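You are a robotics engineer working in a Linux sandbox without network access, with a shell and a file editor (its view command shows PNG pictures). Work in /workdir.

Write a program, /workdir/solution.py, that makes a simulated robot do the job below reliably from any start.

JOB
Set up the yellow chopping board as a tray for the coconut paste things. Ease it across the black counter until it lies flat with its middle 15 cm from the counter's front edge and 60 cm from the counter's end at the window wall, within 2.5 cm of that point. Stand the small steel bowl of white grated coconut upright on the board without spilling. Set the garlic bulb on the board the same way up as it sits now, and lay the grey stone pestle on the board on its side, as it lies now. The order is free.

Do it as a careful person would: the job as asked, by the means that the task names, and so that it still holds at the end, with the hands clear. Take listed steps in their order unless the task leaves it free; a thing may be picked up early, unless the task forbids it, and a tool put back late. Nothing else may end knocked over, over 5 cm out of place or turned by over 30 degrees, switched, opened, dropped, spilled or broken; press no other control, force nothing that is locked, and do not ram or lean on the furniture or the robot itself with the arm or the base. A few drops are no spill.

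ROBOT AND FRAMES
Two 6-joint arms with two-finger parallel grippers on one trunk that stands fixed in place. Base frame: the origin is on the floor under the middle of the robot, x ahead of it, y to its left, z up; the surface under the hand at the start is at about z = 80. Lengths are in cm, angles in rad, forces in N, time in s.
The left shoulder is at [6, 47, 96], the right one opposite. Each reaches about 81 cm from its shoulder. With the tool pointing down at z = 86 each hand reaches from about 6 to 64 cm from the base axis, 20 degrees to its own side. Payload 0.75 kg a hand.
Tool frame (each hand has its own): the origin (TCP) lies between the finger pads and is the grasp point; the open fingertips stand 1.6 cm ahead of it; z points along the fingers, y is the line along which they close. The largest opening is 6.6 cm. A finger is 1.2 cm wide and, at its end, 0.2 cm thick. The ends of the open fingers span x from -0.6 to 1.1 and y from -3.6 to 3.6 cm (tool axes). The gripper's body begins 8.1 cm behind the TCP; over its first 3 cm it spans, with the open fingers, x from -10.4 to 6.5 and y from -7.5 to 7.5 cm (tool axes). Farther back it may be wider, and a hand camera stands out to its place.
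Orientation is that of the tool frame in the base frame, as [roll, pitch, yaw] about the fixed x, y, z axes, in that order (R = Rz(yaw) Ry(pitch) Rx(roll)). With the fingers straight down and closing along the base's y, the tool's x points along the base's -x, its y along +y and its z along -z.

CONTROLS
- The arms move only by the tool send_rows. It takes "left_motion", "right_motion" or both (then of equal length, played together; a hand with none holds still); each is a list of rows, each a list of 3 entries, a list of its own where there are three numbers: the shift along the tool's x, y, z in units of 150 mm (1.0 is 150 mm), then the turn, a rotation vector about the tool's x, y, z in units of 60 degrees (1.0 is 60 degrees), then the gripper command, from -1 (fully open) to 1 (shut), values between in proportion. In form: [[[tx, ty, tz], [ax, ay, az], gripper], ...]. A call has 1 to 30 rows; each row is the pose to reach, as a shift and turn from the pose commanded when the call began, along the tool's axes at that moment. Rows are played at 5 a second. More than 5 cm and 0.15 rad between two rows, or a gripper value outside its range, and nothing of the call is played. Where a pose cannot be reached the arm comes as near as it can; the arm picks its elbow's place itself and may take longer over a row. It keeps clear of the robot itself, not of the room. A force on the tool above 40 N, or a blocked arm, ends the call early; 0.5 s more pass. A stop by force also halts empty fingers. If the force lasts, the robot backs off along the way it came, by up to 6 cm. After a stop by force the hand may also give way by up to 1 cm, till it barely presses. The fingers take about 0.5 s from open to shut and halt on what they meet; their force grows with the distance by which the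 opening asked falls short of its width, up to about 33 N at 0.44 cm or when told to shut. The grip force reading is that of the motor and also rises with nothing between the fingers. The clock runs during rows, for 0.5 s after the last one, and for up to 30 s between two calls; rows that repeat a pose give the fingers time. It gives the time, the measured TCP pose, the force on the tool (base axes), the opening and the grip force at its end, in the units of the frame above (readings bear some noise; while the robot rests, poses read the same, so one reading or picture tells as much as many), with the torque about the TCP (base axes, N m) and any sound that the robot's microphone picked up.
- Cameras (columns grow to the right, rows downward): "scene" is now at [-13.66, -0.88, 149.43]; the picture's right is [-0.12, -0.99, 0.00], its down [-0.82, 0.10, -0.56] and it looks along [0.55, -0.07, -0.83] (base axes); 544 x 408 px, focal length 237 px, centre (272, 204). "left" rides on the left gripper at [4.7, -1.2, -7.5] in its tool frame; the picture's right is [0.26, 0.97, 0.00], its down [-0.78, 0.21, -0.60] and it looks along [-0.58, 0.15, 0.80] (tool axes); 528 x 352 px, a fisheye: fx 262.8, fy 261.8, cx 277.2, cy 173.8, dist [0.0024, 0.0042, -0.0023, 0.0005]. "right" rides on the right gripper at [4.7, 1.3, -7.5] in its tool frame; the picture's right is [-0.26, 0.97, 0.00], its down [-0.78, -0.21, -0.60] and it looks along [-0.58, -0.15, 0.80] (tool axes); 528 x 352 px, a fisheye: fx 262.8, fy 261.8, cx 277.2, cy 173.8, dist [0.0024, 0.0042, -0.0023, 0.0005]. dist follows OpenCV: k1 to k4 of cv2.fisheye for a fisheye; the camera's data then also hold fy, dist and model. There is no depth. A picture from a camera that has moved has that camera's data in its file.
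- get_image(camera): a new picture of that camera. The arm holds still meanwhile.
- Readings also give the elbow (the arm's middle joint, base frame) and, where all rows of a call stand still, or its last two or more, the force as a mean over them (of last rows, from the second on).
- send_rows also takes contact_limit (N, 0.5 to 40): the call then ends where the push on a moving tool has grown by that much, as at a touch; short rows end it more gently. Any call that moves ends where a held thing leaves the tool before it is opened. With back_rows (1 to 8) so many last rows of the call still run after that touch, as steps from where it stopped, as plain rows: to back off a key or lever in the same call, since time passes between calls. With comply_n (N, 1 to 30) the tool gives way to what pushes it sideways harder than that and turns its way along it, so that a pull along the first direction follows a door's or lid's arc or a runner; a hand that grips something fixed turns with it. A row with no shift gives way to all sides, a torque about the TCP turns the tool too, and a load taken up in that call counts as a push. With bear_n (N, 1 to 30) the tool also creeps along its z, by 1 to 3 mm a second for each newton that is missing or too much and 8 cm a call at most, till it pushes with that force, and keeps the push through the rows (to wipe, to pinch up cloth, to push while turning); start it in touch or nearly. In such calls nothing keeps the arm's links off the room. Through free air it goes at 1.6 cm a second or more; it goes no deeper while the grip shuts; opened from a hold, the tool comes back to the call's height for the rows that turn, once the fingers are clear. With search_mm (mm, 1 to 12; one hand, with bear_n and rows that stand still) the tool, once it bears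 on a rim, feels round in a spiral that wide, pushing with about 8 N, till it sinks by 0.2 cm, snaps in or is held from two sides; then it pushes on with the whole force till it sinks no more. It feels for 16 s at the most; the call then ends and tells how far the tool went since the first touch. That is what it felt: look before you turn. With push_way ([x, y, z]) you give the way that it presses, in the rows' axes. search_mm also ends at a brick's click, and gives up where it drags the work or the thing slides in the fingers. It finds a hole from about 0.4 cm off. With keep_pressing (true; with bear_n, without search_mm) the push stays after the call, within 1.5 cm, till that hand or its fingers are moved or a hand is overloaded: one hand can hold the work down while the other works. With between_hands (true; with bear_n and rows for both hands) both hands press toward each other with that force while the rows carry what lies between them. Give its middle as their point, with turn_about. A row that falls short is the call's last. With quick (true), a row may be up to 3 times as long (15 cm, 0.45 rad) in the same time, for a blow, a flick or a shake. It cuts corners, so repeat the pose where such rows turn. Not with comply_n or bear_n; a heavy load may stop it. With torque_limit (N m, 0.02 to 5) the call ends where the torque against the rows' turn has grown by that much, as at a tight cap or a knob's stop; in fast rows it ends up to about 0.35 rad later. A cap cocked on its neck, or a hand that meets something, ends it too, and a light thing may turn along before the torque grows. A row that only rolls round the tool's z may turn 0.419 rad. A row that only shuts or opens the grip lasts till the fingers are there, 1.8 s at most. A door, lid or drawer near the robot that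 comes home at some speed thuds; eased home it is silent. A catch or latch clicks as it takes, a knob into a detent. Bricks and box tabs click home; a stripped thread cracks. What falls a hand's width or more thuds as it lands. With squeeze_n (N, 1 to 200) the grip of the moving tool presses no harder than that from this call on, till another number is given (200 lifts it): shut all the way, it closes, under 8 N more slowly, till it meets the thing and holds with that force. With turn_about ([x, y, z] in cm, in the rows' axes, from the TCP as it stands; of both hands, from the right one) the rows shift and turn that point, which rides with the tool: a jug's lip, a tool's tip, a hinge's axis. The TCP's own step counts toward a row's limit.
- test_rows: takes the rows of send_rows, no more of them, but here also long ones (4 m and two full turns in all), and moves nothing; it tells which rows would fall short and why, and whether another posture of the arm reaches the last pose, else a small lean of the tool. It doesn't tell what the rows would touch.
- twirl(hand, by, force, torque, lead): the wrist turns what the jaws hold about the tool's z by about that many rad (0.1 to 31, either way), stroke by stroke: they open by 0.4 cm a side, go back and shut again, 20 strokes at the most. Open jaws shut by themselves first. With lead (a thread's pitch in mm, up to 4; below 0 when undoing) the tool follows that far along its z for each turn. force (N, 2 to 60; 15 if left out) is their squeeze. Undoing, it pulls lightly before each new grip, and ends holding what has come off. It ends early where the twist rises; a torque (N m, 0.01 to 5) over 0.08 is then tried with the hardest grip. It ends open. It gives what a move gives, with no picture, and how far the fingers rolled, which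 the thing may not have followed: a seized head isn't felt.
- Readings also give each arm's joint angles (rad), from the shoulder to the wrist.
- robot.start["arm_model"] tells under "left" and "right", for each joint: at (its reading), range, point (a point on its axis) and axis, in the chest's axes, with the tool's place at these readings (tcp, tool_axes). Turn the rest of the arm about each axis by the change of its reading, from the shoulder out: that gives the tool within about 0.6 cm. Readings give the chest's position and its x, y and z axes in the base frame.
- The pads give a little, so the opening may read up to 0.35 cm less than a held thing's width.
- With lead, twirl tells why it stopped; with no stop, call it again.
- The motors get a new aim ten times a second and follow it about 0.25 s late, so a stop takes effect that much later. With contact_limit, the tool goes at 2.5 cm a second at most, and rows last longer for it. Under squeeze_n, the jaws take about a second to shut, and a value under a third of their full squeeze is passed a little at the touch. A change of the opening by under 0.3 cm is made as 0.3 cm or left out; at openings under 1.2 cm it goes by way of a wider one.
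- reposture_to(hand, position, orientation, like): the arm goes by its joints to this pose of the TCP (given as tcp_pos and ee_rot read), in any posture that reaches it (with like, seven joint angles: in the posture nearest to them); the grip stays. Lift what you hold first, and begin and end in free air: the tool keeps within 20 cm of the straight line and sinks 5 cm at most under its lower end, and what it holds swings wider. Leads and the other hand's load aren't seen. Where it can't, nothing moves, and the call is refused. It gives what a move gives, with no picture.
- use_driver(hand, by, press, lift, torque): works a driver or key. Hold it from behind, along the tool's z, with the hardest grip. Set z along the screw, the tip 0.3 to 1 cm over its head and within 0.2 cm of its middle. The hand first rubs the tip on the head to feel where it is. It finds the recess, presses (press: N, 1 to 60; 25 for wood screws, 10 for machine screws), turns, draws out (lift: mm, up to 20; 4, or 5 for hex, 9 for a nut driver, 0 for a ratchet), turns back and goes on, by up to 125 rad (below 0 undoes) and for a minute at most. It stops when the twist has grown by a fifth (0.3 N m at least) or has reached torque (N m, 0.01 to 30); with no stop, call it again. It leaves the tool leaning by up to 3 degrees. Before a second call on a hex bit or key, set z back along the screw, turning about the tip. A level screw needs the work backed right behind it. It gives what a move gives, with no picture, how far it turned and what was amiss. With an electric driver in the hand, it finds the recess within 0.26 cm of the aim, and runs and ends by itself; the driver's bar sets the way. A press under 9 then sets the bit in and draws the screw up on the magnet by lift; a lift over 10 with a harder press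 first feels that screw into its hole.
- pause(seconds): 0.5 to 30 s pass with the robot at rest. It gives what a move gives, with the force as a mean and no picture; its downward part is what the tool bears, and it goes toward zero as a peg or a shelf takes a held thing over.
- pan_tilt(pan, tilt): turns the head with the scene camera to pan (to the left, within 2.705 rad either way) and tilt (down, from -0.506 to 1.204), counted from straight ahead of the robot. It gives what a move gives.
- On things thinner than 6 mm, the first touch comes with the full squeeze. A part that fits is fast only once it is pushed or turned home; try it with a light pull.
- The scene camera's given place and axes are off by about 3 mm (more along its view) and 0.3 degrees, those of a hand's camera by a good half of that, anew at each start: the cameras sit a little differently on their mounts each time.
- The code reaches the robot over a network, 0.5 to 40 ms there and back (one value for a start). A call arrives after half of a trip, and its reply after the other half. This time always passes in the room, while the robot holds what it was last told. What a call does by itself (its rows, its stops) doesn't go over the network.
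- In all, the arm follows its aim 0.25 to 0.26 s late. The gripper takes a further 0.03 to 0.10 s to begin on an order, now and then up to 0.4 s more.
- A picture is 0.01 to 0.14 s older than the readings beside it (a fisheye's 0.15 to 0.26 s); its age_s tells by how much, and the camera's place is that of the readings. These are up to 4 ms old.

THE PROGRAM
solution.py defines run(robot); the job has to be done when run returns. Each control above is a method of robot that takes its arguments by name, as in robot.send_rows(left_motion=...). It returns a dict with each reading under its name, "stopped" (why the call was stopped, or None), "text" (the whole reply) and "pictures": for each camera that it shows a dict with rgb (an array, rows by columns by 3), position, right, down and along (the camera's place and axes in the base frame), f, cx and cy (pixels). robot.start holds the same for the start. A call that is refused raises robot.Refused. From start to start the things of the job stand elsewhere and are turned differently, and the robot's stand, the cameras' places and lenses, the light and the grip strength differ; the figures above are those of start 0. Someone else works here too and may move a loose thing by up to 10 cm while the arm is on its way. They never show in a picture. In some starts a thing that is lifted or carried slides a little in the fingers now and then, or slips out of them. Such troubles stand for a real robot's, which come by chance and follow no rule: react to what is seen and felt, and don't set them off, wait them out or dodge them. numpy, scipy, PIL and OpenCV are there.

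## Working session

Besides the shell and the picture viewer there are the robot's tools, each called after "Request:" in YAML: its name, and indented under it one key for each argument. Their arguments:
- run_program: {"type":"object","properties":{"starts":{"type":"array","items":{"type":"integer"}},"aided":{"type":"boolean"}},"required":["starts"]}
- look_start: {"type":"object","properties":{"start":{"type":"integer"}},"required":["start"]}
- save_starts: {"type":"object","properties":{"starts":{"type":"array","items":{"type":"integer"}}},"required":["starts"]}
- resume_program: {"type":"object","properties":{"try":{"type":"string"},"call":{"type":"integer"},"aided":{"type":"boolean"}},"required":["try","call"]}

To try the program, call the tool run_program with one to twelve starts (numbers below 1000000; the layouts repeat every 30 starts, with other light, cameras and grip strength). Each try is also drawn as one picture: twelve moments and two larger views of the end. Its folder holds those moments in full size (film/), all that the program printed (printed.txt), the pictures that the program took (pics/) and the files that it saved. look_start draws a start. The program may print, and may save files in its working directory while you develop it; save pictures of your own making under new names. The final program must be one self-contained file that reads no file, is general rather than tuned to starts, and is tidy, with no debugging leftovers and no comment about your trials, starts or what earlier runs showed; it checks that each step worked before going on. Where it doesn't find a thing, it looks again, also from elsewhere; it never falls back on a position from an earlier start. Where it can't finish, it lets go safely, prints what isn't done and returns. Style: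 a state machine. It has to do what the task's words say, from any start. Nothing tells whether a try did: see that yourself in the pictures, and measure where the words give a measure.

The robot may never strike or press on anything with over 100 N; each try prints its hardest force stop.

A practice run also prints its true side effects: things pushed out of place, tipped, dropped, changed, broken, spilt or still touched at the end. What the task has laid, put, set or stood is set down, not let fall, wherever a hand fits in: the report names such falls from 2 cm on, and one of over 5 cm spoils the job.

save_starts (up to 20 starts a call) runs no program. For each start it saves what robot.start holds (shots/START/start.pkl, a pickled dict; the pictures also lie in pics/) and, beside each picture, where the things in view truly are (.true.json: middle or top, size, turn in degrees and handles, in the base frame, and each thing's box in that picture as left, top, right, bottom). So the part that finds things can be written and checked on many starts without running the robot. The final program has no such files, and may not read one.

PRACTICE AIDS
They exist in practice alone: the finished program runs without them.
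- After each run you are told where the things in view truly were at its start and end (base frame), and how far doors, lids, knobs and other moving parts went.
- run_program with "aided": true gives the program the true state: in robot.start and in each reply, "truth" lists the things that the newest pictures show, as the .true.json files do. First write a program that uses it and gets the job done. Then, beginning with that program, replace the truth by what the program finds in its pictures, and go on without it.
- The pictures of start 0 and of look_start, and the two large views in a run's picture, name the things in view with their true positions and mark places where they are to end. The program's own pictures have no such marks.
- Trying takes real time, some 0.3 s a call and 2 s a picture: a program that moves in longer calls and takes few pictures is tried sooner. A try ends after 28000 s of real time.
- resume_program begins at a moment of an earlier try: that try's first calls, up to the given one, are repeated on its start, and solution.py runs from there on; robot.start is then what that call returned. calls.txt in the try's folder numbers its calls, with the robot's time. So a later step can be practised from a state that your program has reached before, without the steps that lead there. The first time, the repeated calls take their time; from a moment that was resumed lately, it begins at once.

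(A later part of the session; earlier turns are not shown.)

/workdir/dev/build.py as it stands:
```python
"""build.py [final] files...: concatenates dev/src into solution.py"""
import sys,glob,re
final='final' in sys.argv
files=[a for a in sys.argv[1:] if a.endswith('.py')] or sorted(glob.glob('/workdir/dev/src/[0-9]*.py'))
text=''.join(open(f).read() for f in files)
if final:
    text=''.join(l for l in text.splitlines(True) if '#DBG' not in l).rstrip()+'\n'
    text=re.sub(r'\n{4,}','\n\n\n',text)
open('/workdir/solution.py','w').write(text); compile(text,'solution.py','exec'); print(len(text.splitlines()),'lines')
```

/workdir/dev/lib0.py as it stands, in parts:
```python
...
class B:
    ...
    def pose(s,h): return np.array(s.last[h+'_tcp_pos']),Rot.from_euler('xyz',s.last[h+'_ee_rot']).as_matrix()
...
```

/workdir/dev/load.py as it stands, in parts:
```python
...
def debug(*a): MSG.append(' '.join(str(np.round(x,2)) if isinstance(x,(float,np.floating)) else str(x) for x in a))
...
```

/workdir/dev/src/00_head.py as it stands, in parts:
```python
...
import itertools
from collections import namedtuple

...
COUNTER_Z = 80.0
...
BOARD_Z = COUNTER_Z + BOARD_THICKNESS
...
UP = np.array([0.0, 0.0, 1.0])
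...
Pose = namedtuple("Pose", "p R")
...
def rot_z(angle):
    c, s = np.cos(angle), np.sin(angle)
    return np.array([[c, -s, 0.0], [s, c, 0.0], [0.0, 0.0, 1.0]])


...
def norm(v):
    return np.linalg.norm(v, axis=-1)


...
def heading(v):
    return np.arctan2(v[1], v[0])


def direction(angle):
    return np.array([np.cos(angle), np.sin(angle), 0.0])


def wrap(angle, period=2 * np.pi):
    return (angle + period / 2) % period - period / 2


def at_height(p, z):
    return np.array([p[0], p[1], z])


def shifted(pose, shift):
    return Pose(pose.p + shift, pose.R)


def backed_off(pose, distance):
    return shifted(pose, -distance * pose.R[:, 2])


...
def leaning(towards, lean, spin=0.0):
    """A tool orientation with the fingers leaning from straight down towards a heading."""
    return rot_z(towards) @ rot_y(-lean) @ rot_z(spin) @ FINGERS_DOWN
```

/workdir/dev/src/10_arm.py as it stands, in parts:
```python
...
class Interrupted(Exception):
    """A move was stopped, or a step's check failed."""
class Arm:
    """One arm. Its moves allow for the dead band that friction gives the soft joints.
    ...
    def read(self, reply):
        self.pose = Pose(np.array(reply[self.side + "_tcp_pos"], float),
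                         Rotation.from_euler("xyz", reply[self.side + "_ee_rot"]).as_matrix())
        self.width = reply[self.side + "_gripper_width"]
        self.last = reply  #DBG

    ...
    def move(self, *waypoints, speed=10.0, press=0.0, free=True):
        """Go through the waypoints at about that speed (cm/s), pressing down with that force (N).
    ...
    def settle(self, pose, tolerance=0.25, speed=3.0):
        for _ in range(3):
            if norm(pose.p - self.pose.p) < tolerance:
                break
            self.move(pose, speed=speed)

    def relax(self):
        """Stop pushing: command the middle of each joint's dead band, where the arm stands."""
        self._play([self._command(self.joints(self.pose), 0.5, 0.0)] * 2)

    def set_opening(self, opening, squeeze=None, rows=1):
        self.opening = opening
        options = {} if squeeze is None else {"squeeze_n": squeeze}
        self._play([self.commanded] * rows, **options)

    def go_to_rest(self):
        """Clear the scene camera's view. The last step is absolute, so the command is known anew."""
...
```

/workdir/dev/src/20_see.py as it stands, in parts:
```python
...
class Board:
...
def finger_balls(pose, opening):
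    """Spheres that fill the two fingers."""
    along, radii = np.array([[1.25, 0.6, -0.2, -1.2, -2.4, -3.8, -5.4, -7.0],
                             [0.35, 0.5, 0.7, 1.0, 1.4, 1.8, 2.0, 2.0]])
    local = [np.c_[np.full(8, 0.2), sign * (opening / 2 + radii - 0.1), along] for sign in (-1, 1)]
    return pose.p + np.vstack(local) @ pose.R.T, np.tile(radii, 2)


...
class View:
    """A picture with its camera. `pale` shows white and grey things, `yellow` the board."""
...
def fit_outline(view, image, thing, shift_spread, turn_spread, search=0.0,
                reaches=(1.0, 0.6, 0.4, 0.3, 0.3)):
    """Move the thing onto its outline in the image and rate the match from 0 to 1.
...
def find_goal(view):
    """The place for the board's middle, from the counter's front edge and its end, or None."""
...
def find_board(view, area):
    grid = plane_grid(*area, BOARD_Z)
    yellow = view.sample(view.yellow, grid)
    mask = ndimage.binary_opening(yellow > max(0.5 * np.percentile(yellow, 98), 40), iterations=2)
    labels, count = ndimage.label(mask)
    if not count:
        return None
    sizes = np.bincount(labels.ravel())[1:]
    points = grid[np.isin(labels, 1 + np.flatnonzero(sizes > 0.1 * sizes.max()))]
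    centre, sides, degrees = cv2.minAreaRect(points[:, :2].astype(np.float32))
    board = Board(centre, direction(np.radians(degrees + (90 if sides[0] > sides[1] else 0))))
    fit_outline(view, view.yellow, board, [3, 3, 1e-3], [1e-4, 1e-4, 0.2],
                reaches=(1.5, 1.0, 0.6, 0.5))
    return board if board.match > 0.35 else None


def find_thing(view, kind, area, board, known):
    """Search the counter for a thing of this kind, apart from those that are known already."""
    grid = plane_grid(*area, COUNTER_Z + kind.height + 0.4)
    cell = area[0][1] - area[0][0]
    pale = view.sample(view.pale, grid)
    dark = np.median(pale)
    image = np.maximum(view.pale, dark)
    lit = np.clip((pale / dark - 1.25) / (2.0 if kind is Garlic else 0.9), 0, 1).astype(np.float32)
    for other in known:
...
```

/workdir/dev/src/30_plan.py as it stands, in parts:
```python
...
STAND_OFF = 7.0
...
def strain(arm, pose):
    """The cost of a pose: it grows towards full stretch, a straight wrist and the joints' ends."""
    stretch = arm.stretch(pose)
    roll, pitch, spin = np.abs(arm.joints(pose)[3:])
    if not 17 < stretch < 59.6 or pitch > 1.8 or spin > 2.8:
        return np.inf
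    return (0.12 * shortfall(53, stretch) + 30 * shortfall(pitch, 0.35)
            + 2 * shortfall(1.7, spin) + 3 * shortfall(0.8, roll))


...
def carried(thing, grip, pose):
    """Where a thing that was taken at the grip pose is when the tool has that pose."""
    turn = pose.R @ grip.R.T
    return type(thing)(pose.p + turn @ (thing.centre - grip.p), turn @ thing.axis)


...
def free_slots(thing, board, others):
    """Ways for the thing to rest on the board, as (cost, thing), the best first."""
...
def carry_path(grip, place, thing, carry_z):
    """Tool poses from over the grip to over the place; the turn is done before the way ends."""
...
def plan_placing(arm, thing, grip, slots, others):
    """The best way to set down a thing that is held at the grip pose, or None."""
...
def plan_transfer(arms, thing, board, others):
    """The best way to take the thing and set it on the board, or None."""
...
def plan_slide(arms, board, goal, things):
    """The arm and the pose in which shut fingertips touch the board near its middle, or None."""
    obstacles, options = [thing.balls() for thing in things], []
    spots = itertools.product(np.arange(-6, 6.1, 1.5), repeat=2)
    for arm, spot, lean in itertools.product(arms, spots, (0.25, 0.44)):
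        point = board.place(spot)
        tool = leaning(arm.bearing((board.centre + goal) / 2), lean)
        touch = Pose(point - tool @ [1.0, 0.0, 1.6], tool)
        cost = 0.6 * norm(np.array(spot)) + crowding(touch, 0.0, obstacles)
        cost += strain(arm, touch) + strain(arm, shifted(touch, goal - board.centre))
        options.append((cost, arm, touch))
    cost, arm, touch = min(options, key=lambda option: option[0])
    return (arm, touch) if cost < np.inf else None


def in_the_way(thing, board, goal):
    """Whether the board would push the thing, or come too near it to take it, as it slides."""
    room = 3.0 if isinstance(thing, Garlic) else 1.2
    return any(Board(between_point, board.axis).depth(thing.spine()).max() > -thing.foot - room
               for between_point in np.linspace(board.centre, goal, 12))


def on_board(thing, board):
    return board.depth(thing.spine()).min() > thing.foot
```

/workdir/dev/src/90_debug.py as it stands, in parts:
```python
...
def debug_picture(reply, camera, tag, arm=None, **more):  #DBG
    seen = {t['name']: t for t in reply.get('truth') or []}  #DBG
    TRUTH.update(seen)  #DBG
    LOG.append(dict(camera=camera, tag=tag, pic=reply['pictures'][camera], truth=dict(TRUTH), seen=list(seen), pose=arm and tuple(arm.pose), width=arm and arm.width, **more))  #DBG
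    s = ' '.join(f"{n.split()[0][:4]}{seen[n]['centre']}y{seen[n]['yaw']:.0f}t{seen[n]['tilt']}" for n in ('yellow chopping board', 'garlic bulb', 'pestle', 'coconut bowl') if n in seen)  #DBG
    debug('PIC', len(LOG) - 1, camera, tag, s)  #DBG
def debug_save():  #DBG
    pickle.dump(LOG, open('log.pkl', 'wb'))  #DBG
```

```bash
cd /workdir/dev; sed -i 's/or pitch > 1.8 or spin > 2.8:/or pitch > 1.8 or spin > 2.1:/' src/30_plan.py
cat > src/40_job.py <<'E'


# ---------------------------------------------------------------- the job

KINDS = (Garlic, Bowl, Pestle)
HEAD_POSES = ((-0.1, 0.85), (-0.45, 0.8), (0.35, 0.95))
TRAVEL_Z = 94.0
BOARD_AIM = 0.9
BOARD_PRESS = 12.0
MAX_TRIES = 6


class Job:
    """The state machine. Each state does one step, checks it and returns the next state."""

    def __init__(self, robot):
        self.robot = robot
        self.arms = [Arm(robot, "left"), Arm(robot, "right")]
        self.head = None
        self.goal = self.board = None
        self.things = {}
        self.tries = Counter()
        self.arm = self.thing = self.plan = self.touch = None

    def run(self):
        state = self.survey
        while state:
            debug('STATE', state.__name__)  #DBG
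            try:
                state = state()
            except (Interrupted, self.robot.Refused) as trouble:
                print(f"{state.__name__}: {trouble}")
                debug('TROUBLE', state.__name__, trouble)  #DBG
                self.tries["trouble"] += 1
                state = self.recover if self.tries["trouble"] < 4 * MAX_TRIES else self.finish

    # -- looking

    def look(self, head=HEAD_POSES[0]):
        if head != self.head:
            self.robot.pan_tilt(pan=head[0], tilt=head[1])
            self.head = head
        reply = self.robot.get_image(camera="scene")
        debug_picture(reply, 'scene', 'scene', self.arm)  #DBG
        return View(reply["pictures"]["scene"])

    def look_from(self, arm):
        reply = self.robot.get_image(camera=arm.side)
        debug_picture(reply, arm.side, self.thing.name if self.thing else '', arm, expected=self.thing and (self.thing.centre.copy(), self.thing.axis.copy()))  #DBG
        return View(reply["pictures"][arm.side], finger_balls(arm.pose, arm.width))

    def views(self):
        """Ever new views of the counter: from the head, and then from each hand."""
        for head in HEAD_POSES:
            yield self.look(head)
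        for arm in self.arms:
            inward = -np.sign(arm.shoulder[1])
            arm.move(Pose(arm.shoulder + [28.0, 22.0 * inward, 9.0], leaning(0.3 * inward, 0.0)))
            view = self.look_from(arm)
            arm.go_to_rest()
            yield view

    def inspect(self, expected, search):
        """The thing as the hand's camera shows it near where it is expected, or None."""
        self.thing = expected
        view = self.look_from(self.arm)
        seen = type(expected)(expected.centre, expected.axis)
        fit_outline(view, view.pale, seen, [2.0, 2.0, 0.6], [0.1, 0.1, 0.2], search)
        debug('inspect', seen.name, seen.centre, 'd', seen.centre - expected.centre, 'ax', seen.axis, 'm', seen.match, 'local', (seen.centre - self.arm.pose.p) @ self.arm.pose.R)  #DBG
        return seen if seen.match > 0.5 else None

    def board_again(self):
        """The board as the head sees it past the arm, or None if it is not near its last place."""
        board = refit_board(self.look(), Board(self.board.centre, self.board.axis))
        debug('board', board and (board.centre, np.degrees(board.yaw), board.match))  #DBG
        return board

    def others(self):
        return [thing for kind, thing in self.things.items() if kind is not type(self.thing)]

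    # -- states

    def survey(self):
        """Find the goal, the board and the three things, with the arms out of the way."""
        for arm in self.arms:
            if arm.pose.p[2] < TRAVEL_Z:
                arm.move(Pose(at_height(arm.pose.p, TRAVEL_Z), arm.pose.R), speed=8.0, free=False)
            arm.go_to_rest()
        self.board, self.things, self.arm, self.thing = None, {}, None, None
        for view in self.views():
            if self.goal is None:
                self.goal = find_goal(view)
                debug('goal', self.goal)  #DBG
            if self.goal is None:
                continue
            area = (self.goal[0] + np.arange(-19, 30, 0.3), self.goal[1] + np.arange(-56, 64, 0.3))
            self.board = self.board or find_board(view, area)
            for kind in (Bowl, Pestle, Garlic):
                thing = self.things.get(kind) or find_thing(view, kind, area, self.board,
                                                            self.things.values())
                if thing:
                    self.things[kind] = thing
            debug('survey', self.board and (self.board.centre[:2], round(np.degrees(self.board.yaw), 1)), [(t.name[:4], t.centre[:2], round(float(t.match), 2)) for t in self.things.values()])  #DBG
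            if self.board and len(self.things) == len(KINDS):
                break
        return self.choose if self.board else self.finish

    def choose(self):
        """Pick the next step. What lies in the board's way goes onto it before it slides."""
        waiting = [self.things[kind] for kind in KINDS
                   if kind in self.things and not on_board(self.things[kind], self.board)]
        steps = list(waiting)
        if norm(self.goal - self.board.centre) > BOARD_AIM * (1 + self.tries[Board] / 3):
            blocking = [thing for thing in waiting if in_the_way(thing, self.board, self.goal)]
            steps = blocking + [self.board] + [thing for thing in waiting if thing not in blocking]
        for step in steps:
            if self.tries[type(step)] >= MAX_TRIES:
                continue
            if step is self.board:
                self.arm, self.touch = plan_slide(self.arms, self.board, self.goal,
                                                  self.things.values())
            else:
                self.thing = step
                self.plan = plan_transfer(self.arms, step, self.board, self.others())
                self.arm = self.plan and self.plan.arm
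                debug('plan', step.name, self.plan and (self.arm.side, self.plan.cost, self.plan.slot.centre - self.board.centre, self.plan.carry_z))  #DBG
            if self.arm:
                self.tries[type(step)] += 1
                return self.touch_board if step is self.board else self.approach
        return self.finish

    def touch_board(self):
        """Put the shut fingertips on the board."""
        arm, touch = self.arm, self.touch
        arm.opening = 0.0
        arm.move(Pose(at_height(touch.p, TRAVEL_Z), touch.R), shifted(touch, 5.5 * UP), speed=12.0)
        board = self.board_again()
        if board is None or norm(board.centre - self.board.centre) > 1.5:
            raise Interrupted("the board is not where it was")
        arm.move(shifted(touch, 1.2 * UP), speed=5.0)
        self.lower(touch)
        return self.slide_board

    def slide_board(self):
        """Press on the board and draw it along until the head sees it at the goal."""
        arm = self.arm
        target = arm.pose
        arm.move(target, press=BOARD_PRESS, free=False)
        for _ in range(4):
            start, shift = arm.pose, self.goal - self.board.centre
            if norm(shift) < 0.35:
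                break
            target = shifted(target, shift)
            arm.move(target, speed=3.5, press=BOARD_PRESS, free=False)
            self.board.centre += at_height(arm.pose.p - start.p, 0.0)
            board = self.board_again()
            if board is None or board.depth(arm.pose.p) < 3.0:
                raise Interrupted("the board does not follow the fingers")
            self.board = board
        arm.relax()
        arm.move(shifted(arm.pose, 3.0 * UP), speed=3.0, free=False)
        return self.survey

    def approach(self):
        """Bring the open hand to the thing, and aim anew with the hand's camera as it nears."""
        arm, grip = self.arm, self.plan.grip
        hover = backed_off(grip, STAND_OFF)
        arm.opening = self.thing.opening
        arm.move(Pose(at_height(hover.p, TRAVEL_Z), hover.R), hover, speed=12.0)
        for distance, search in ((3.8, 3.0), (0.0, 1.5), (0.0, 0.9)):
            seen = self.inspect(self.thing, search)
            if seen is None:
                raise Interrupted(f"the {self.thing.name} is not where it was")
            grip = follow(self.thing, grip, seen, self.plan.grip.p[2])
            self.thing = seen
            arm.settle(backed_off(grip, distance))
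        return self.take

    def take(self):
        """Shut the hand on the thing and lift it."""
        arm, thing = self.arm, self.thing
        arm.set_opening(0.0, thing.squeeze, rows=3)
        debug('gripped', arm.width)  #DBG
        if not self.holding():
            raise Interrupted(f"the {thing.name} is not between the fingers")
        self.thing = self.inspect(thing, 1.5) or thing
        grip = arm.pose
        arm.load = thing.weight
        lifted = shifted(grip, (self.plan.carry_z - support_under(thing, self.board)) * UP)
        arm.move(lifted, speed=3.0, free=False)
        arm.settle(lifted)
        self.check_hold(grip)
        return self.carry

    def carry(self):
        """Carry the thing low, to just over its place on the board."""
        arm, others = self.arm, self.others()
        plan = plan_placing(arm, self.thing, arm.pose, free_slots(self.thing, self.board, others),
                            others)
        if plan is None:
            raise Interrupted(f"there is no place for the {self.thing.name}")
        self.plan = plan
        arm.move(*carry_path(plan.grip, plan.place, self.thing, plan.carry_z), speed=6.0)
        self.check_hold(plan.grip)
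        board = self.board_again()
        if board is None or norm(board.centre - self.board.centre) > 1.0:
            self.board = board or self.board
            debug('BOARD MOVED')  #DBG
        return self.set_down

    def set_down(self):
        """Lower the thing until the board bears it, let go and draw the hand back."""
        arm = self.arm
        drop = at_height(self.plan.slot.centre - self.thing.centre, BOARD_Z - self.thing.support)
        place = shifted(arm.pose, drop)
        arm.move(shifted(place, 1.0 * UP), speed=3.0)
        self.lower(place)
        self.inspect(self.plan.slot, 1.5)  #DBG
        self.release()
        self.inspect(self.plan.slot, 2.0)  #DBG
        return self.survey

    def recover(self):
        """Put down what is held, stop pressing and draw the hand back."""
        arm = self.arm
        if arm is not None and arm.pose.p[2] < TRAVEL_Z:
            if self.thing and self.holding():
                self.lower(Pose(at_height(arm.pose.p, self.plan.place.p[2]), arm.pose.R))
            self.release()
        return self.survey

    def finish(self):
        """Tell what is done and what is not."""
        undone = [f"the {kind.name} is not on the board" for kind in KINDS
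                  if not (self.board and kind in self.things
                          and on_board(self.things[kind], self.board))]
        if self.board is None or norm(self.goal - self.board.centre) > 2.0:
            undone.insert(0, "the board is not at its place")
        print("Not done: " + "; ".join(undone) if undone else "The tray is set.")
        return None

    # -- parts of steps

    def holding(self):
        low, high = self.thing.widths
        return self.arm.opening == 0.0 and low < self.arm.width < high

    def check_hold(self, before):
        """Make sure that the thing has come along from that tool pose, and see how it sits now."""
        expected = carried(self.thing, before, self.arm.pose)
        if not self.holding():
            raise Interrupted(f"the {self.thing.name} has slipped out")
        self.thing = self.inspect(expected, 1.8) or expected

    def lower(self, pose):
        """Go down to about this pose, until the hand stays behind its aim."""
        for depth in np.arange(0.7, 3.0, 0.5):
            self.arm.move(shifted(pose, -depth * UP), speed=2.0, free=False)
            debug('lower', depth, 'lag', self.arm.pose.p[2] - pose.p[2] + depth)  #DBG
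            if self.arm.pose.p[2] > pose.p[2] - depth + 0.35:
                return
        raise Interrupted("nothing bears the hand")

    def release(self):
        arm = self.arm
        arm.load = 0.0
        arm.relax()
        if self.thing:
            arm.set_opening(self.thing.opening, rows=2)
        arm.move(backed_off(arm.pose, 6.0), speed=5.0, free=False)


def run(robot):
    try:  #DBG
        Job(robot).run()  #DBG
    finally:  #DBG
        debug_save()  #DBG
    return  #DBG
    Job(robot).run()
E
python - <<'E'
s=open('src/00_head.py').read()
s=s.replace("from collections import namedtuple","from collections import Counter, namedtuple"); open('src/00_head.py','w').write(s)
s=open('src/20_see.py').read()
old=s[s.index("    board = Board(centre, direction(np.radians(degrees"):s.index("def find_thing(")]
s=s.replace(old,'''    yaw = np.radians(degrees + (90 if sides[0] > sides[1] else 0))
    return refit_board(view, Board(centre, direction(yaw)))


def refit_board(view, board):
    fit_outline(view, view.yellow, board, [3, 3, 1e-3], [1e-4, 1e-4, 0.2],
                reaches=(2.5, 1.5, 1.0, 0.6, 0.5))
    return board if board.match > 0.3 else None


''')
open('src/20_see.py','w').write(s)
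s=open('src/30_plan.py').read()
s=s.replace("return (arm, touch) if cost < np.inf else None","return (arm, touch) if cost < np.inf else (None, None)")
s+='''

def support_under(thing, board):
    return BOARD_Z if board.depth(thing.centre) > 0 else COUNTER_Z


def follow(thing, grip, seen, height):
    """The grip, moved along with the thing to where it is seen, but kept near that height."""
    turn = rot_z(wrap(heading(seen.axis) - heading(thing.axis)) if thing.half_length else 0.0)
    place = seen.centre + turn @ (grip.p - thing.centre)
    return Pose(at_height(place, np.clip(place[2], height - 0.2, height + 0.4)), turn @ grip.R)
'''
open('src/30_plan.py','w').write(s)
E
python build.py
```

```text
1104 lines
```

Request:
run_program:
  starts: [0]
  aided: true

```text
start 0: the program ran to its end; ended at 145 s after 99 calls; force stops 0; side effects: none; picture: runs/008_start0/film.png
truly, at the start (base frame, cm): yellow chopping board middle [35.7, 1.6, 80.4], turned 0.0 degrees; counter front strip top [38.0, 40.0, 80.0], turned -90.0 degrees; coconut bowl middle [46.5, -27.9, 82.1], turned 18.0 degrees; garlic bulb middle [52.7, 5.8, 82.1], turned -44.0 degrees; pestle middle [28.6, 29.4, 81.9], turned -87.0 degrees; serving spoon middle [52.6, 30.0, 81.1], turned 86.0 degrees; right burner knob middle [65.7, 20.6, 86.8], turned to 0.0 degrees (shut 0.0, open 180.0); green plastic basin middle [69.1, -7.5, 85.6], turned -90.0 degrees; small steel bowl middle [72.1, 43.4, 93.3], turned -90.0 degrees; trivet middle [33.6, -49.0, 80.9], turned -90.0 degrees; potato middle [71.3, -4.5, 82.5], turned -70.0 degrees; black cooking pot middle [82.4, 19.3, 100.2], turned -20.0 degrees
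truly, at the end (base frame, cm): yellow chopping board middle [40.1, -4.5, 80.4], turned -3.0 degrees; counter front strip top [38.0, 40.0, 80.0], turned -90.0 degrees; coconut bowl middle [39.1, -11.2, 83.0], turned 34.0 degrees; garlic bulb middle [46.5, -4.3, 83.0], turned -38.0 degrees; pestle middle [38.1, 5.5, 82.8], turned -3.0 degrees; trivet middle [33.6, -49.0, 80.9], turned -90.0 degrees; blender plug middle [55.0, -63.8, 96.0], turned -180.0 degrees; serving spoon middle [52.6, 30.0, 81.1], turned 86.0 degrees; blender speed dial middle [65.7, -46.0, 88.5], turned to 0.0 degrees (shut 0.0, open 120.0); left burner knob middle [65.7, 55.0, 86.8], turned to 0.0 degrees (shut 0.0, open 180.0); blender cord middle [64.6, -58.7, 82.4]; grocery cupboard drawer middle [54.3, -40.0, 67.8], slid to 0.0 (shut 0.0, open 59.5); small steel bowl middle [72.1, 43.4, 93.3], turned -90.0 degrees; wooden spatula middle [72.4, 53.9, 99.5], turned 39.0 degrees; blender jug middle [75.0, -48.5, 105.3], turned -90.0 degrees
truly, parts that move: right burner knob turns from 0 (shut) to 180 (open) degrees: 0 at the start, 0 to 0 on the way, 0 at the end; left burner knob turns from 0 (shut) to 180 (open) degrees: 0 at the start, 0 to 0 on the way, 0 at the end; blender speed dial turns from 0 (shut) to 120 (open) degrees: 0 at the start, 0 to 0 on the way, 0 at the end; grocery cupboard drawer slides from 0 (shut) to 595 (open) mm: 0 at the start, 0 to 0 on the way, 0 at the end
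The tray is set.
```

```bash
cd /workdir/runs/008_start0; cut -c1-190 notes.txt
```

```text
STATE survey
move left [ 31.98  47.   102.  ] err [-0.14 -0.06  0.11] bias [  5.75 -11.18   7.22] w 6.59 F [13.0, -0.3, 2.0] 3.2
move right [ 31.98 -47.   102.  ] err [-0.14 -0.04  0.1 ] bias [ -9.64 -11.07   7.37] w 6.59 F [13.4, 1.5, 4.6] 7.3
PIC 0 scene scene yell[35.7, 1.6, 80.4]y0t0 garl[52.7, 5.8, 82.1]y-44t0 pest[28.6, 29.4, 81.9]y-87t0 coco[46.5, -27.9, 82.1]y18t0
edges 25.4 -64.0 -0.5 0.91 0.06 123.75
goal [40.36 -4.35 80.9 ]
cand coconut bowl [([46.3, -27.8], 0.71, 0.97), ([70.0, -41.4], 0.35, 0.54), ([52.9, 36.1], 0.14, 0.39), ([28.9, 27.3], 0.25, 0.37)]
cand pestle [([29.2, 29.6], 0.64, 0.82), ([29.3, 29.7], 0.89, 0.82), ([52.8, 23.9], 0.19, 0.56), ([52.8, 23.7], 0.2, 0.56), ([53.6, 35.8], 0.33, 0.56), ([52.9, 36.0], 0.29, 0.56), ([69.3, -4
cand garlic bulb [([53.1, 5.8], 0.99, 0.99), ([54.2, 41.0], 0.58, 0.63), ([71.0, -41.1], 0.0, 0.56), ([54.2, 38.2], 0.76, 0.54)]
survey (array([36.03,  1.72]), np.float64(-0.5)) [('coco', array([ 46.32, -27.8 ]), 0.71), ('pest', array([29.27, 29.69]), 0.89), ('garl', array([53.1 ,  5.83]), 0.99)]
STATE choose
plan garlic bulb ('left', np.float64(0.5920462149952641), array([6.01, 0.94, 1.5 ]), 82.10000000000001)
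STATE approach
move left [50.39  8.2  88.1 ] err [-0.21 -0.04 -0.18] bias [-2.78 -0.36  4.86] w 6.59 F [2.6, -0.4, 5.9] 15.1
PIC 1 left garlic bulb yell[35.7, 1.6, 80.4]y0t0 garl[52.7, 5.8, 82.1]y-44t0 pest[28.6, 29.4, 81.9]y-87t0 coco[46.5, -27.9, 82.1]y18t0
inspect garlic bulb [52.48  6.11 81.34] d [-0.61  0.27 -0.16] ax [-0.08 -0.02  1.  ] m 1.0 local [ 0.72 -0.04  7.23]
move left [51.01  7.39 85.2 ] err [ 0.13 -0.09  0.26] bias [-2.78 -0.56 -0.73] w 6.59 F [-12.8, 11.0, 3.8] 17.1
move left [51.01  7.39 85.2 ] err [-0.13  0.08 -0.22] bias [-2.78 -0.56  3.46] w 6.59 F [-0.3, -0.4, 4.3] 18.4
move left [51.01  7.39 85.2 ] err [0.18 0.04 0.1 ] bias [-2.78 -0.56  0.69] w 6.59 F [-12.8, 11.9, 1.0] 19.7
PIC 2 left garlic bulb yell[35.7, 1.6, 80.4]y0t0 garl[52.7, 5.8, 82.1]y-44t0 pest[28.6, 29.4, 81.9]y-87t0 coco[46.5, -27.9, 82.1]y18t0
inspect garlic bulb [52.63  6.07 81.54] d [ 0.15 -0.04  0.19] ax [-0.1  -0.02  0.99] m 1.0 local [ 0.25 -0.08  4.25]
move left [52.63  6.07 82.14] err [ 0.02 -0.05  0.11] bias [-2.78 -1.7   0.72] w 6.59 F [-14.7, 12.1, 3.9] 22.1
PIC 3 left garlic bulb yell[35.7, 1.6, 80.4]y0t0 garl[52.7, 5.8, 82.1]y-44t0 pest[28.6, 29.4, 81.9]y-87t0 coco[46.5, -27.9, 82.1]y18t0
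inspect garlic bulb [52.63  6.03 81.49] d [ 0.   -0.03 -0.05] ax [-0.08 -0.02  1.  ] m 1.0 local [0.41 0.   0.64]
STATE take
gripped 4.41
PIC 4 left garlic bulb yell[35.7, 1.6, 80.4]y0t0 garl[52.8, 5.9, 82.1]y-43t0 pest[28.6, 29.4, 81.9]y-87t0 coco[46.5, -27.9, 82.1]y18t0
inspect garlic bulb [52.71  6.2  81.56] d [0.08 0.17 0.08] ax [-0.08 -0.04  1.  ] m 1.0 local [0.62 0.05 0.51]
move left [52.87  5.99 84.42] err [0.05 0.01 0.09] bias [-2.78 -1.7   0.72] w 4.41 F [4.1, -1.3, -8.7] 26.9
PIC 5 left garlic bulb yell[35.7, 1.6, 80.4]y0t0 garl[52.8, 5.9, 84.3]y-43t0 pest[28.6, 29.4, 81.9]y-87t0 coco[46.5, -27.9, 82.1]y18t0
inspect garlic bulb [52.76  6.22 83.78] d [-0.    0.01  0.03] ax [-0.1  -0.04  0.99] m 0.99 local [0.6  0.06 0.48]
STATE carry
move left [42.22  2.47 84.33] err [ 0.06  0.1  -0.15] bias [-0.87 -0.8   2.84] w 4.41 F [11.8, -14.1, -6.8] 30.2
PIC 6 left garlic bulb yell[35.7, 1.6, 80.4]y0t0 garl[42.1, 2.4, 83.9]y-36t0 pest[28.6, 29.4, 81.9]y-87t0 coco[46.5, -27.9, 82.1]y18t0
inspect garlic bulb [42.13  2.8  83.46] d [0.03 0.03 0.  ] ax [-0.07 -0.07  1.  ] m 0.83 local [0.59 0.1  0.49]
PIC 7 scene scene yell[35.7, 1.6, 80.4]y0t0 garl[42.1, 2.4, 83.9]y-36t0 pest[28.6, 29.4, 81.9]y-87t0 coco[46.5, -27.9, 82.1]y18t0
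board (array([36.01,  1.7 , 80.9 ]), np.float64(-0.3978389499682008), np.float64(0.8216005093909587))
STATE set_down
move left [42.19  2.44 84.12] err [ 0.17 -0.14  0.21] bias [ 0.21 -0.92 -0.6 ] w 4.41 F [-8.7, 14.5, 2.0] 31.8
move left [42.19  2.44 82.42] err [ 0.1  -0.16  0.81] bias [ 0.21 -0.92 -0.6 ] w 4.37 F [-2.5, 5.0, 10.9] 34.2
lower 0.7 lag 0.81
PIC 8 left garlic bulb yell[35.7, 1.6, 80.4]y0t0 garl[42.1, 2.1, 83.0]y-35t0 pest[28.6, 29.4, 81.9]y-87t0 coco[46.5, -27.9, 82.1]y18t0
inspect garlic bulb [41.99  2.48 82.58] d [-0.04 -0.18  0.18] ax [-0.04 -0.06  1.  ] m 0.82 local [0.65 0.01 0.36]
move left [39.62  4.06 88.29] err [-0.05  0.16 -0.22] bias [ 0.21 -0.92 -0.6 ] w 6.55 F [9.8, -13.9, -7.0] 39.5
PIC 9 left garlic bulb yell[35.7, 1.6, 80.4]y0t0 garl[42.1, 2.1, 83.0]y-35t0 pest[28.6, 29.4, 81.9]y-87t0 coco[46.5, -27.9, 82.1]y18t0
inspect garlic bulb [42.04  2.44 82.57] d [-0.   -0.22  0.17] ax [-0.1  -0.03  0.99] m 1.0 local [ 0.38 -0.13  6.27]
STATE survey
move left [39.57  4.22 94.  ] err [-0.04  0.08  0.04] bias [ 0.21 -0.92 -0.6 ] w 6.55 F [1.2, 0.0, -9.5] 41.3
move left [ 31.98  47.   102.  ] err [ 0.04 -0.19  0.04] bias [-4.61 -2.45 -0.2 ] w 6.55 F [2.7, -1.2, -8.4] 45.0
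PIC 10 scene scene yell[35.7, 1.6, 80.4]y0t0 garl[42.1, 2.1, 83.0]y-35t0 pest[28.6, 29.4, 81.9]y-87t0 coco[46.5, -27.9, 82.1]y18t0
cand coconut bowl [([46.3, -27.8], 0.75, 0.97), ([70.0, -41.3], 0.33, 0.54), ([54.1, 37.1], 0.18, 0.39), ([28.9, 27.3], 0.25, 0.37)]
cand pestle [([29.2, 29.7], 0.61, 0.81), ([29.3, 29.6], 0.91, 0.81), ([52.8, 24.0], 0.23, 0.6), ([52.8, 23.6], 0.32, 0.6), ([53.7, 36.3], 0.35, 0.57), ([52.8, 36.0], 0.29, 0.57), ([69.3, -44
cand garlic bulb [([42.8, 2.1], 0.85, 0.99), ([54.2, 41.1], 0.58, 0.61), ([54.2, 38.2], 0.75, 0.56), ([71.1, -41.1], 0.0, 0.56)]
survey (array([36.03,  1.72]), np.float64(-0.4)) [('coco', array([ 46.33, -27.81]), 0.75), ('pest', array([29.3 , 29.62]), 0.91), ('garl', array([42.82,  2.12]), 0.85)]
STATE choose
STATE touch_board
move right [36.16  1.9  88.27] err [-0.15 -0.07  0.07] bias [ 0.78 -3.84  5.1 ] w 0.0 F [2.7, 1.6, 5.9] 51.9
PIC 11 scene scene yell[35.7, 1.6, 80.4]y0t0 garl[42.1, 2.1, 83.0]y-35t0 pest[28.6, 29.4, 81.9]y-87t0 coco[46.5, -27.9, 82.1]y18t0
board (array([36.01,  1.71, 80.9 ]), np.float64(-0.5130574945669607), np.float64(0.8270276735958907))
move right [36.16  1.9  83.97] err [-0.12  0.05 -0.16] bias [ 0.78 -1.89  5.38] w 0.0 F [0.9, 4.1, 6.2] 53.9
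move right [36.16  1.9  82.07] err [-0.05  0.19  0.49] bias [ 0.78 -1.89  5.38] w 0.0 F [-0.5, -0.5, 11.9] 55.9
lower 0.7 lag 0.49
STATE slide_board
move right [36.11  2.09 82.56] err [ 0.02  0.01 -0.02] bias [ 0.78 -1.89  5.38] w 0.0 F [4.1, 7.3, 13.8] 57.2
move right [40.44 -3.98 82.56] err [-0.91  0.54 -0.05] bias [ 0.78 -1.89  5.38] w 0.0 F [6.1, 18.4, 9.7] 60.3
PIC 12 scene scene yell[39.3, -3.9, 80.4]y0t0 garl[45.6, -3.4, 83.0]y-35t0 pest[28.6, 29.4, 81.9]y-87t0 coco[46.5, -27.9, 82.1]y18t0
board (array([39.72, -3.71, 80.9 ]), np.float64(-0.2792782097406637), np.float64(0.7139376923700874))
move right [41.09 -4.62 82.56] err [-0.72  0.61 -0.05] bias [ 0.78 -1.89  5.38] w 0.0 F [-13.0, -5.0, 17.1] 62.1
PIC 13 scene scene yell[40.1, -4.5, 80.4]y-3t0 garl[46.6, -4.4, 83.1]y-38t5 pest[28.6, 29.4, 81.9]y-87t0 coco[46.5, -27.9, 82.1]y18t0
board (array([40.49, -4.38, 80.9 ]), np.float64(-3.13925250800644), np.float64(0.7172806938774137))
move right [40.4  -3.97 85.63] err [0.14 0.09 0.08] bias [ 0.78 -1.89  5.38] w 0.0 F [0.1, 0.0, -9.0] 65.0
STATE survey
move right [40.54 -3.88 94.  ] err [0.15 0.13 0.08] bias [ 0.78 -1.89  5.38] w 0.0 F [1.2, 0.2, -8.5] 67.1
move right [ 31.98 -47.   102.  ] err [0.13 0.08 0.13] bias [ 2.09 -2.57  2.92] w 0.0 F [1.6, 0.3, -8.9] 71.0
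PIC 14 scene scene yell[40.1, -4.5, 80.4]y-3t0 garl[46.4, -4.3, 83.0]y-38t0 pest[28.6, 29.4, 81.9]y-87t0 coco[46.5, -27.9, 82.1]y18t0
cand coconut bowl [([46.3, -27.8], 0.73, 0.97), ([70.1, -41.3], 0.33, 0.54), ([54.0, 36.7], 0.18, 0.39), ([28.9, 27.4], 0.25, 0.37)]
cand pestle [([29.2, 29.6], 0.63, 0.82), ([29.3, 29.7], 0.91, 0.82), ([52.8, 24.0], 0.24, 0.59), ([52.8, 23.6], 0.31, 0.59), ([53.7, 36.1], 0.36, 0.57), ([52.8, 36.1], 0.29, 0.57), ([69.3, -
cand garlic bulb [([46.9, -4.2], 0.92, 0.99), ([54.2, 41.1], 0.59, 0.61), ([71.0, -41.1], 0.0, 0.56), ([54.2, 38.2], 0.77, 0.55)]
survey (array([40.49, -4.39]), np.float64(-3.2)) [('coco', array([ 46.32, -27.82]), 0.73), ('pest', array([29.28, 29.69]), 0.91), ('garl', array([46.94, -4.21]), 0.92)]
STATE choose
plan coconut bowl ('right', np.float64(0.15261312905558633), array([-2.44, -7.88,  4.1 ]), 82.10000000000001)
STATE approach
move right [ 40.72 -30.48  90.54] err [-0.13 -0.05 -0.1 ] bias [-0.45 -1.46  4.55] w 3.59 F [2.4, -0.3, 6.0] 76.2
PIC 15 right coconut bowl yell[40.1, -4.5, 80.4]y-3t0 garl[46.4, -4.3, 83.0]y-38t0 pest[28.6, 29.4, 81.9]y-87t0 coco[46.5, -27.9, 82.1]y18t0
inspect coconut bowl [ 45.69 -28.25  84.36] d [-0.63 -0.43  0.26] ax [0.03 0.01 1.  ] m 0.97 local [-0.13  4.69  6.79]
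move right [ 40.49 -30.72  87.63] err [-0.01  0.09  0.07] bias [ 0.89 -1.68  2.91] w 3.59 F [1.1, 1.5, 7.2] 78.2
PIC 16 right coconut bowl yell[40.1, -4.5, 80.4]y-3t0 garl[46.4, -4.3, 83.0]y-38t0 pest[28.6, 29.4, 81.9]y-87t0 coco[46.5, -27.9, 82.1]y18t0
inspect coconut bowl [ 45.85 -28.18  84.47] d [0.16 0.07 0.11] ax [0.04 0.03 1.  ] m 0.97 local [-0.09  5.4   4.02]
move right [ 41.13 -30.42  83.98] err [-0.05 -0.02  0.03] bias [ 0.63 -2.99  4.01] w 3.59 F [0.6, 1.1, 7.5] 80.6
PIC 17 right coconut bowl yell[40.1, -4.5, 80.4]y-3t0 garl[46.4, -4.3, 83.0]y-38t0 pest[28.6, 29.4, 81.9]y-87t0 coco[46.5, -27.9, 82.1]y18t0
inspect coconut bowl [ 46.04 -28.02  84.38] d [ 0.19  0.16 -0.1 ] ax [0.06 0.03 1.  ] m 0.88 local [0.06 5.52 0.41]
move right [ 41.32 -30.26  83.88] err [0.24 0.06 0.11] bias [-0.79 -2.34  0.16] w 3.59 F [-9.8, -5.5, 4.1] 81.9
move right [ 41.32 -30.26  83.88] err [-0.23  0.03 -0.25] bias [ 1.64 -2.34  3.98] w 3.59 F [3.2, 0.5, 5.3] 83.3
move right [ 41.32 -30.26  83.88] err [0.25 0.02 0.07] bias [ 0.09  0.02 -1.74] w 3.59 F [-0.5, 0.2, -9.7] 84.8
STATE take
gripped 0.35
PIC 18 right coconut bowl yell[40.1, -4.5, 80.4]y-3t0 garl[46.4, -4.3, 83.0]y-38t0 pest[28.6, 29.4, 81.9]y-87t0 coco[46.4, -27.5, 82.3]y23t2
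inspect coconut bowl [ 45.93 -27.68  84.65] d [-0.11  0.34  0.28] ax [0.04 0.04 1.  ] m 0.91 local [0.56 4.95 0.28]
move right [ 41.71 -30.3   86.32] err [0.03 0.01 0.02] bias [ 0.09  0.02 -1.74] w 0.35 F [0.4, -0.9, -11.3] 89.4
PIC 19 right coconut bowl yell[40.1, -4.5, 80.4]y-3t0 garl[46.4, -4.3, 83.0]y-38t0 pest[28.6, 29.4, 81.9]y-87t0 coco[46.4, -27.5, 84.5]y23t2
inspect coconut bowl [ 45.97 -27.76  86.7 ] d [ 0.01 -0.09 -0.09] ax [0.02 0.02 1.  ] m 0.92 local [0.48 4.91 0.36]
STATE carry
move right [ 35.04 -16.18  85.84] err [0.02 0.01 0.24] bias [ 0.   -3.79 -2.17] w 0.31 F [-10.3, -11.8, -0.9] 93.5
PIC 20 right coconut bowl yell[40.1, -4.5, 80.4]y-3t0 garl[46.4, -4.3, 83.0]y-38t0 pest[28.6, 29.4, 81.9]y-87t0 coco[38.6, -11.8, 84.0]y37t2
inspect coconut bowl [ 38.02 -12.22  86.97] d [-0.04  0.04  0.52] ax [ 0.11 -0.02  0.99] m 0.92 local [ 0.53  4.98 -0.15]
PIC 21 scene scene yell[40.1, -4.5, 80.4]y-3t0 garl[46.4, -4.3, 83.0]y-38t0 pest[28.6, 29.4, 81.9]y-87t0 coco[38.6, -11.8, 84.0]y37t2
board (array([40.5, -4.3, 80.9]), np.float64(-2.9687935286306852), np.float64(0.7266468795683046))
STATE set_down
move right [ 35.08 -16.21  85.11] err [-0.14 -0.07 -0.05] bias [ 0.   -5.88  2.55] w 0.23 F [3.3, 2.2, 9.1] 95.5
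move right [ 35.08 -16.21  83.41] err [0.34 0.45 1.4 ] bias [ 0.   -5.88  2.55] w 0.23 F [-4.7, -4.5, 22.3] 97.4
lower 0.7 lag 1.4
PIC 22 right coconut bowl yell[40.1, -4.5, 80.4]y-3t0 garl[46.4, -4.3, 82.9]y-38t0 pest[28.6, 29.4, 81.9]y-87t0 coco[39.0, -11.4, 83.4]y34t7
inspect coconut bowl [ 38.45 -12.08  85.99] d [0.41 0.18 0.99] ax [-0.   -0.06  1.  ] m 0.99 local [ 0.3   4.89 -0.28]
move right [ 34.65 -16.5   90.73] err [ 0.12  0.05 -0.16] bias [ 0.   -5.88  2.55] w 3.63 F [0.6, -0.1, -10.3] 102.4
PIC 23 right coconut bowl yell[40.1, -4.5, 80.4]y-3t0 garl[46.4, -4.3, 83.0]y-38t0 pest[28.6, 29.4, 81.9]y-87t0 coco[39.1, -11.2, 83.0]y34t0
inspect coconut bowl [ 38.55 -12.14  85.47] d [0.5  0.12 0.47] ax [0.03 0.01 1.  ] m 0.92 local [0.2  4.67 6.08]
STATE survey
move right [ 34.77 -16.45  94.  ] err [ 0.06  0.02 -0.13] bias [ 0.   -5.88  2.55] w 3.63 F [1.6, 0.1, -9.6] 104.0
move right [ 31.98 -47.   102.  ] err [0.02 0.14 0.04] bias [ 1.84 -6.49  2.15] w 3.63 F [3.6, 0.6, -9.2] 106.9
PIC 24 scene scene yell[40.1, -4.5, 80.4]y-3t0 garl[46.4, -4.3, 83.0]y-38t0 pest[28.6, 29.4, 81.9]y-87t0 coco[39.1, -11.2, 83.0]y34t0
cand coconut bowl [([39.1, -11.1], 0.89, 0.98), ([70.3, -41.3], 0.32, 0.54), ([54.0, 36.7], 0.16, 0.39), ([28.8, 27.3], 0.25, 0.37)]
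cand pestle [([29.2, 29.6], 0.62, 0.83), ([29.3, 29.9], 0.91, 0.83), ([52.8, 24.0], 0.23, 0.59), ([52.8, 23.6], 0.3, 0.59), ([53.7, 36.1], 0.35, 0.57), ([52.9, 36.0], 0.28, 0.57), ([69.3, -4
cand garlic bulb [([47.0, -4.2], 0.88, 0.93), ([54.2, 41.1], 0.58, 0.61), ([71.1, -41.1], 0.0, 0.55), ([54.2, 38.2], 0.77, 0.55)]
survey (array([40.48, -4.37]), np.float64(-3.1)) [('coco', array([ 39.08, -11.12]), 0.89), ('pest', array([29.26, 29.86]), 0.91), ('garl', array([47.01, -4.23]), 0.88)]
STATE choose
plan pestle ('left', np.float64(0.756367714994084), array([-0.45, 10.04,  1.65]), 82.10000000000001)
STATE approach
move left [29.26 29.91 89.07] err [-0.02  0.02 -0.06] bias [-2.28 -0.7   2.3 ] w 6.04 F [0.8, -0.7, 7.2] 114.3
PIC 25 left pestle yell[40.1, -4.5, 80.4]y-3t0 garl[46.4, -4.3, 83.0]y-38t0 pest[28.6, 29.4, 81.9]y-87t0 coco[39.1, -11.2, 83.0]y34t0
inspect pestle [28.58 29.01 81.2 ] d [-0.69 -0.85 -0.45] ax [ 0.02 -1.    0.08] m 0.98 local [ 0.26 -0.72  7.85]
move left [28.59 28.58 85.71] err [ 0.    0.15 -0.05] bias [-2.17 -1.61  4.49] w 6.04 F [1.5, 1.0, 7.9] 116.8
PIC 26 left pestle yell[40.1, -4.5, 80.4]y-3t0 garl[46.4, -4.3, 83.0]y-38t0 pest[28.6, 29.4, 81.9]y-87t0 coco[39.1, -11.2, 83.0]y34t0
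inspect pestle [28.61 28.63 81.33] d [ 0.03 -0.38  0.13] ax [ 0.03 -1.    0.03] m 0.97 local [0.53 0.   4.3 ]
move left [28.64 27.63 82.08] err [0.11 0.07 0.01] bias [ 0.32 -1.37  3.72] w 6.04 F [1.6, -0.7, 6.7] 119.1
PIC 27 left pestle yell[40.1, -4.5, 80.4]y-3t0 garl[46.4, -4.3, 83.0]y-38t0 pest[28.6, 29.4, 81.9]y-87t0 coco[39.1, -11.2, 83.0]y34t0
inspect pestle [28.74 28.13 81.34] d [ 0.13 -0.5   0.01] ax [ 0.03 -1.    0.03] m 0.9 local [0.54 0.   0.68]
move left [28.77 27.13 82.09] err [ 0.18 -0.12  0.05] bias [ 0.71 -1.02  1.74] w 6.04 F [-8.4, 7.8, 2.5] 120.5
STATE take
gripped 3.16
PIC 28 left pestle yell[40.1, -4.5, 80.4]y-3t0 garl[46.4, -4.3, 83.0]y-38t0 pest[28.7, 29.4, 81.9]y-87t0 coco[39.1, -11.2, 83.0]y34t0
inspect pestle [28.86 28.18 81.53] d [0.12 0.05 0.19] ax [ 0.05 -1.    0.  ] m 0.89 local [ 1.3  -0.03  0.39]
move left [28.92 26.95 84.21] err [ 0.19 -0.15 -0.03] bias [ 0.71 -1.02  1.74] w 3.16 F [0.2, -0.1, -13.9] 124.0
PIC 29 left pestle yell[40.1, -4.5, 80.4]y-3t0 garl[46.4, -4.3, 83.0]y-38t0 pest[28.9, 29.2, 84.0]y-87t0 coco[39.1, -11.2, 83.0]y34t0
inspect pestle [29.22 27.5  83.39] d [ 0.17 -0.53 -0.2 ] ax [ 0.06 -1.    0.01] m 0.82 local [0.81 0.12 0.67]
STATE carry
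move left [40.71  5.48 84.54] err [ 0.22 -0.18  0.42] bias [ 1.55 -2.93 -4.63] w 3.16 F [-13.4, 17.9, -2.9] 130.4
PIC 30 left pestle yell[40.1, -4.5, 80.4]y-3t0 garl[46.4, -4.3, 83.0]y-38t0 pest[38.5, 5.3, 84.6]y-3t3 coco[39.1, -11.2, 83.0]y34t0
inspect pestle [40.28  5.31 84.52] d [ 0.03 -0.17  0.35] ax [ 1.   -0.03 -0.04] m 0.99 local [ 0.71 -0.04  0.33]
PIC 31 scene scene yell[40.1, -4.5, 80.4]y-3t0 garl[46.4, -4.3, 83.0]y-38t0 pest[38.5, 5.3, 84.6]y-3t3 coco[39.1, -11.2, 83.0]y34t0
board (array([40.5 , -4.41, 80.9 ]), np.float64(-3.2998686644456945), np.float64(0.6994218108737736))
STATE set_down
move left [40.68  5.66 83.99] err [-0.21 -0.05 -0.14] bias [ 1.55 -1.26 -4.51] w 3.16 F [15.4, -19.2, -7.5] 132.1
move left [40.68  5.66 82.29] err [-0.11 -0.16  0.81] bias [ 1.55 -1.26 -4.51] w 3.16 F [-0.4, -2.0, 11.5] 134.0
lower 0.7 lag 0.81
PIC 32 left pestle yell[40.1, -4.5, 80.4]y-3t0 garl[46.5, -4.3, 83.0]y-38t0 pest[38.1, 5.5, 82.8]y-3t2 coco[39.1, -11.2, 83.0]y34t0
inspect pestle [39.52  5.56 82.72] d [-0.51 -0.11  0.17] ax [ 1.   -0.04 -0.05] m 1.0 local [ 1.1  -0.03  0.2 ]
move left [39.5   5.68 89.01] err [-0.14  0.03  0.  ] bias [ 1.55 -1.26 -4.51] w 6.04 F [0.1, -0.2, -9.2] 138.4
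PIC 33 left pestle yell[40.1, -4.5, 80.4]y-3t0 garl[46.5, -4.3, 83.0]y-38t0 pest[38.1, 5.5, 82.8]y-3t0 coco[39.1, -11.2, 83.0]y34t0
inspect pestle [38.57  5.65 82.91] d [-1.46 -0.02  0.36] ax [ 1.   -0.07 -0.04] m 1.0 local [ 1.77 -0.06  5.89]
STATE survey
move left [39.36  5.71 94.  ] err [-0.16  0.02 -0.03] bias [ 1.55 -1.26 -4.51] w 6.04 F [0.6, -0.4, -8.2] 140.2
move left [ 31.98  47.   102.  ] err [-0.04 -0.14 -0.14] bias [-1.36 -1.7  -0.82] w 6.04 F [2.4, -1.6, -9.0] 144.0
PIC 34 scene scene yell[40.1, -4.5, 80.4]y-3t0 garl[46.5, -4.3, 83.0]y-38t0 pest[38.1, 5.5, 82.8]y-3t0 coco[39.1, -11.2, 83.0]y34t0
cand coconut bowl [([39.1, -11.1], 0.89, 0.98), ([69.7, -41.6], 0.34, 0.54), ([54.0, 36.7], 0.17, 0.39), ([28.8, 47.0], 0.07, 0.29)]
cand pestle [([39.1, 5.8], 0.63, 0.83), ([38.8, 5.4], 0.69, 0.83), ([52.8, 24.0], 0.23, 0.59), ([52.8, 23.6], 0.31, 0.59), ([53.7, 36.2], 0.34, 0.57), ([52.9, 36.0], 0.29, 0.57), ([69.3, -44
cand garlic bulb [([47.0, -4.2], 0.88, 0.93), ([54.2, 41.0], 0.58, 0.61), ([71.1, -41.1], 0.0, 0.55), ([54.2, 38.2], 0.77, 0.54)]
survey (array([40.46, -4.37]), np.float64(-3.1)) [('coco', array([ 39.08, -11.08]), 0.89), ('pest', array([38.78,  5.41]), 0.69), ('garl', array([46.98, -4.23]), 0.88)]
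STATE choose
STATE finish
```

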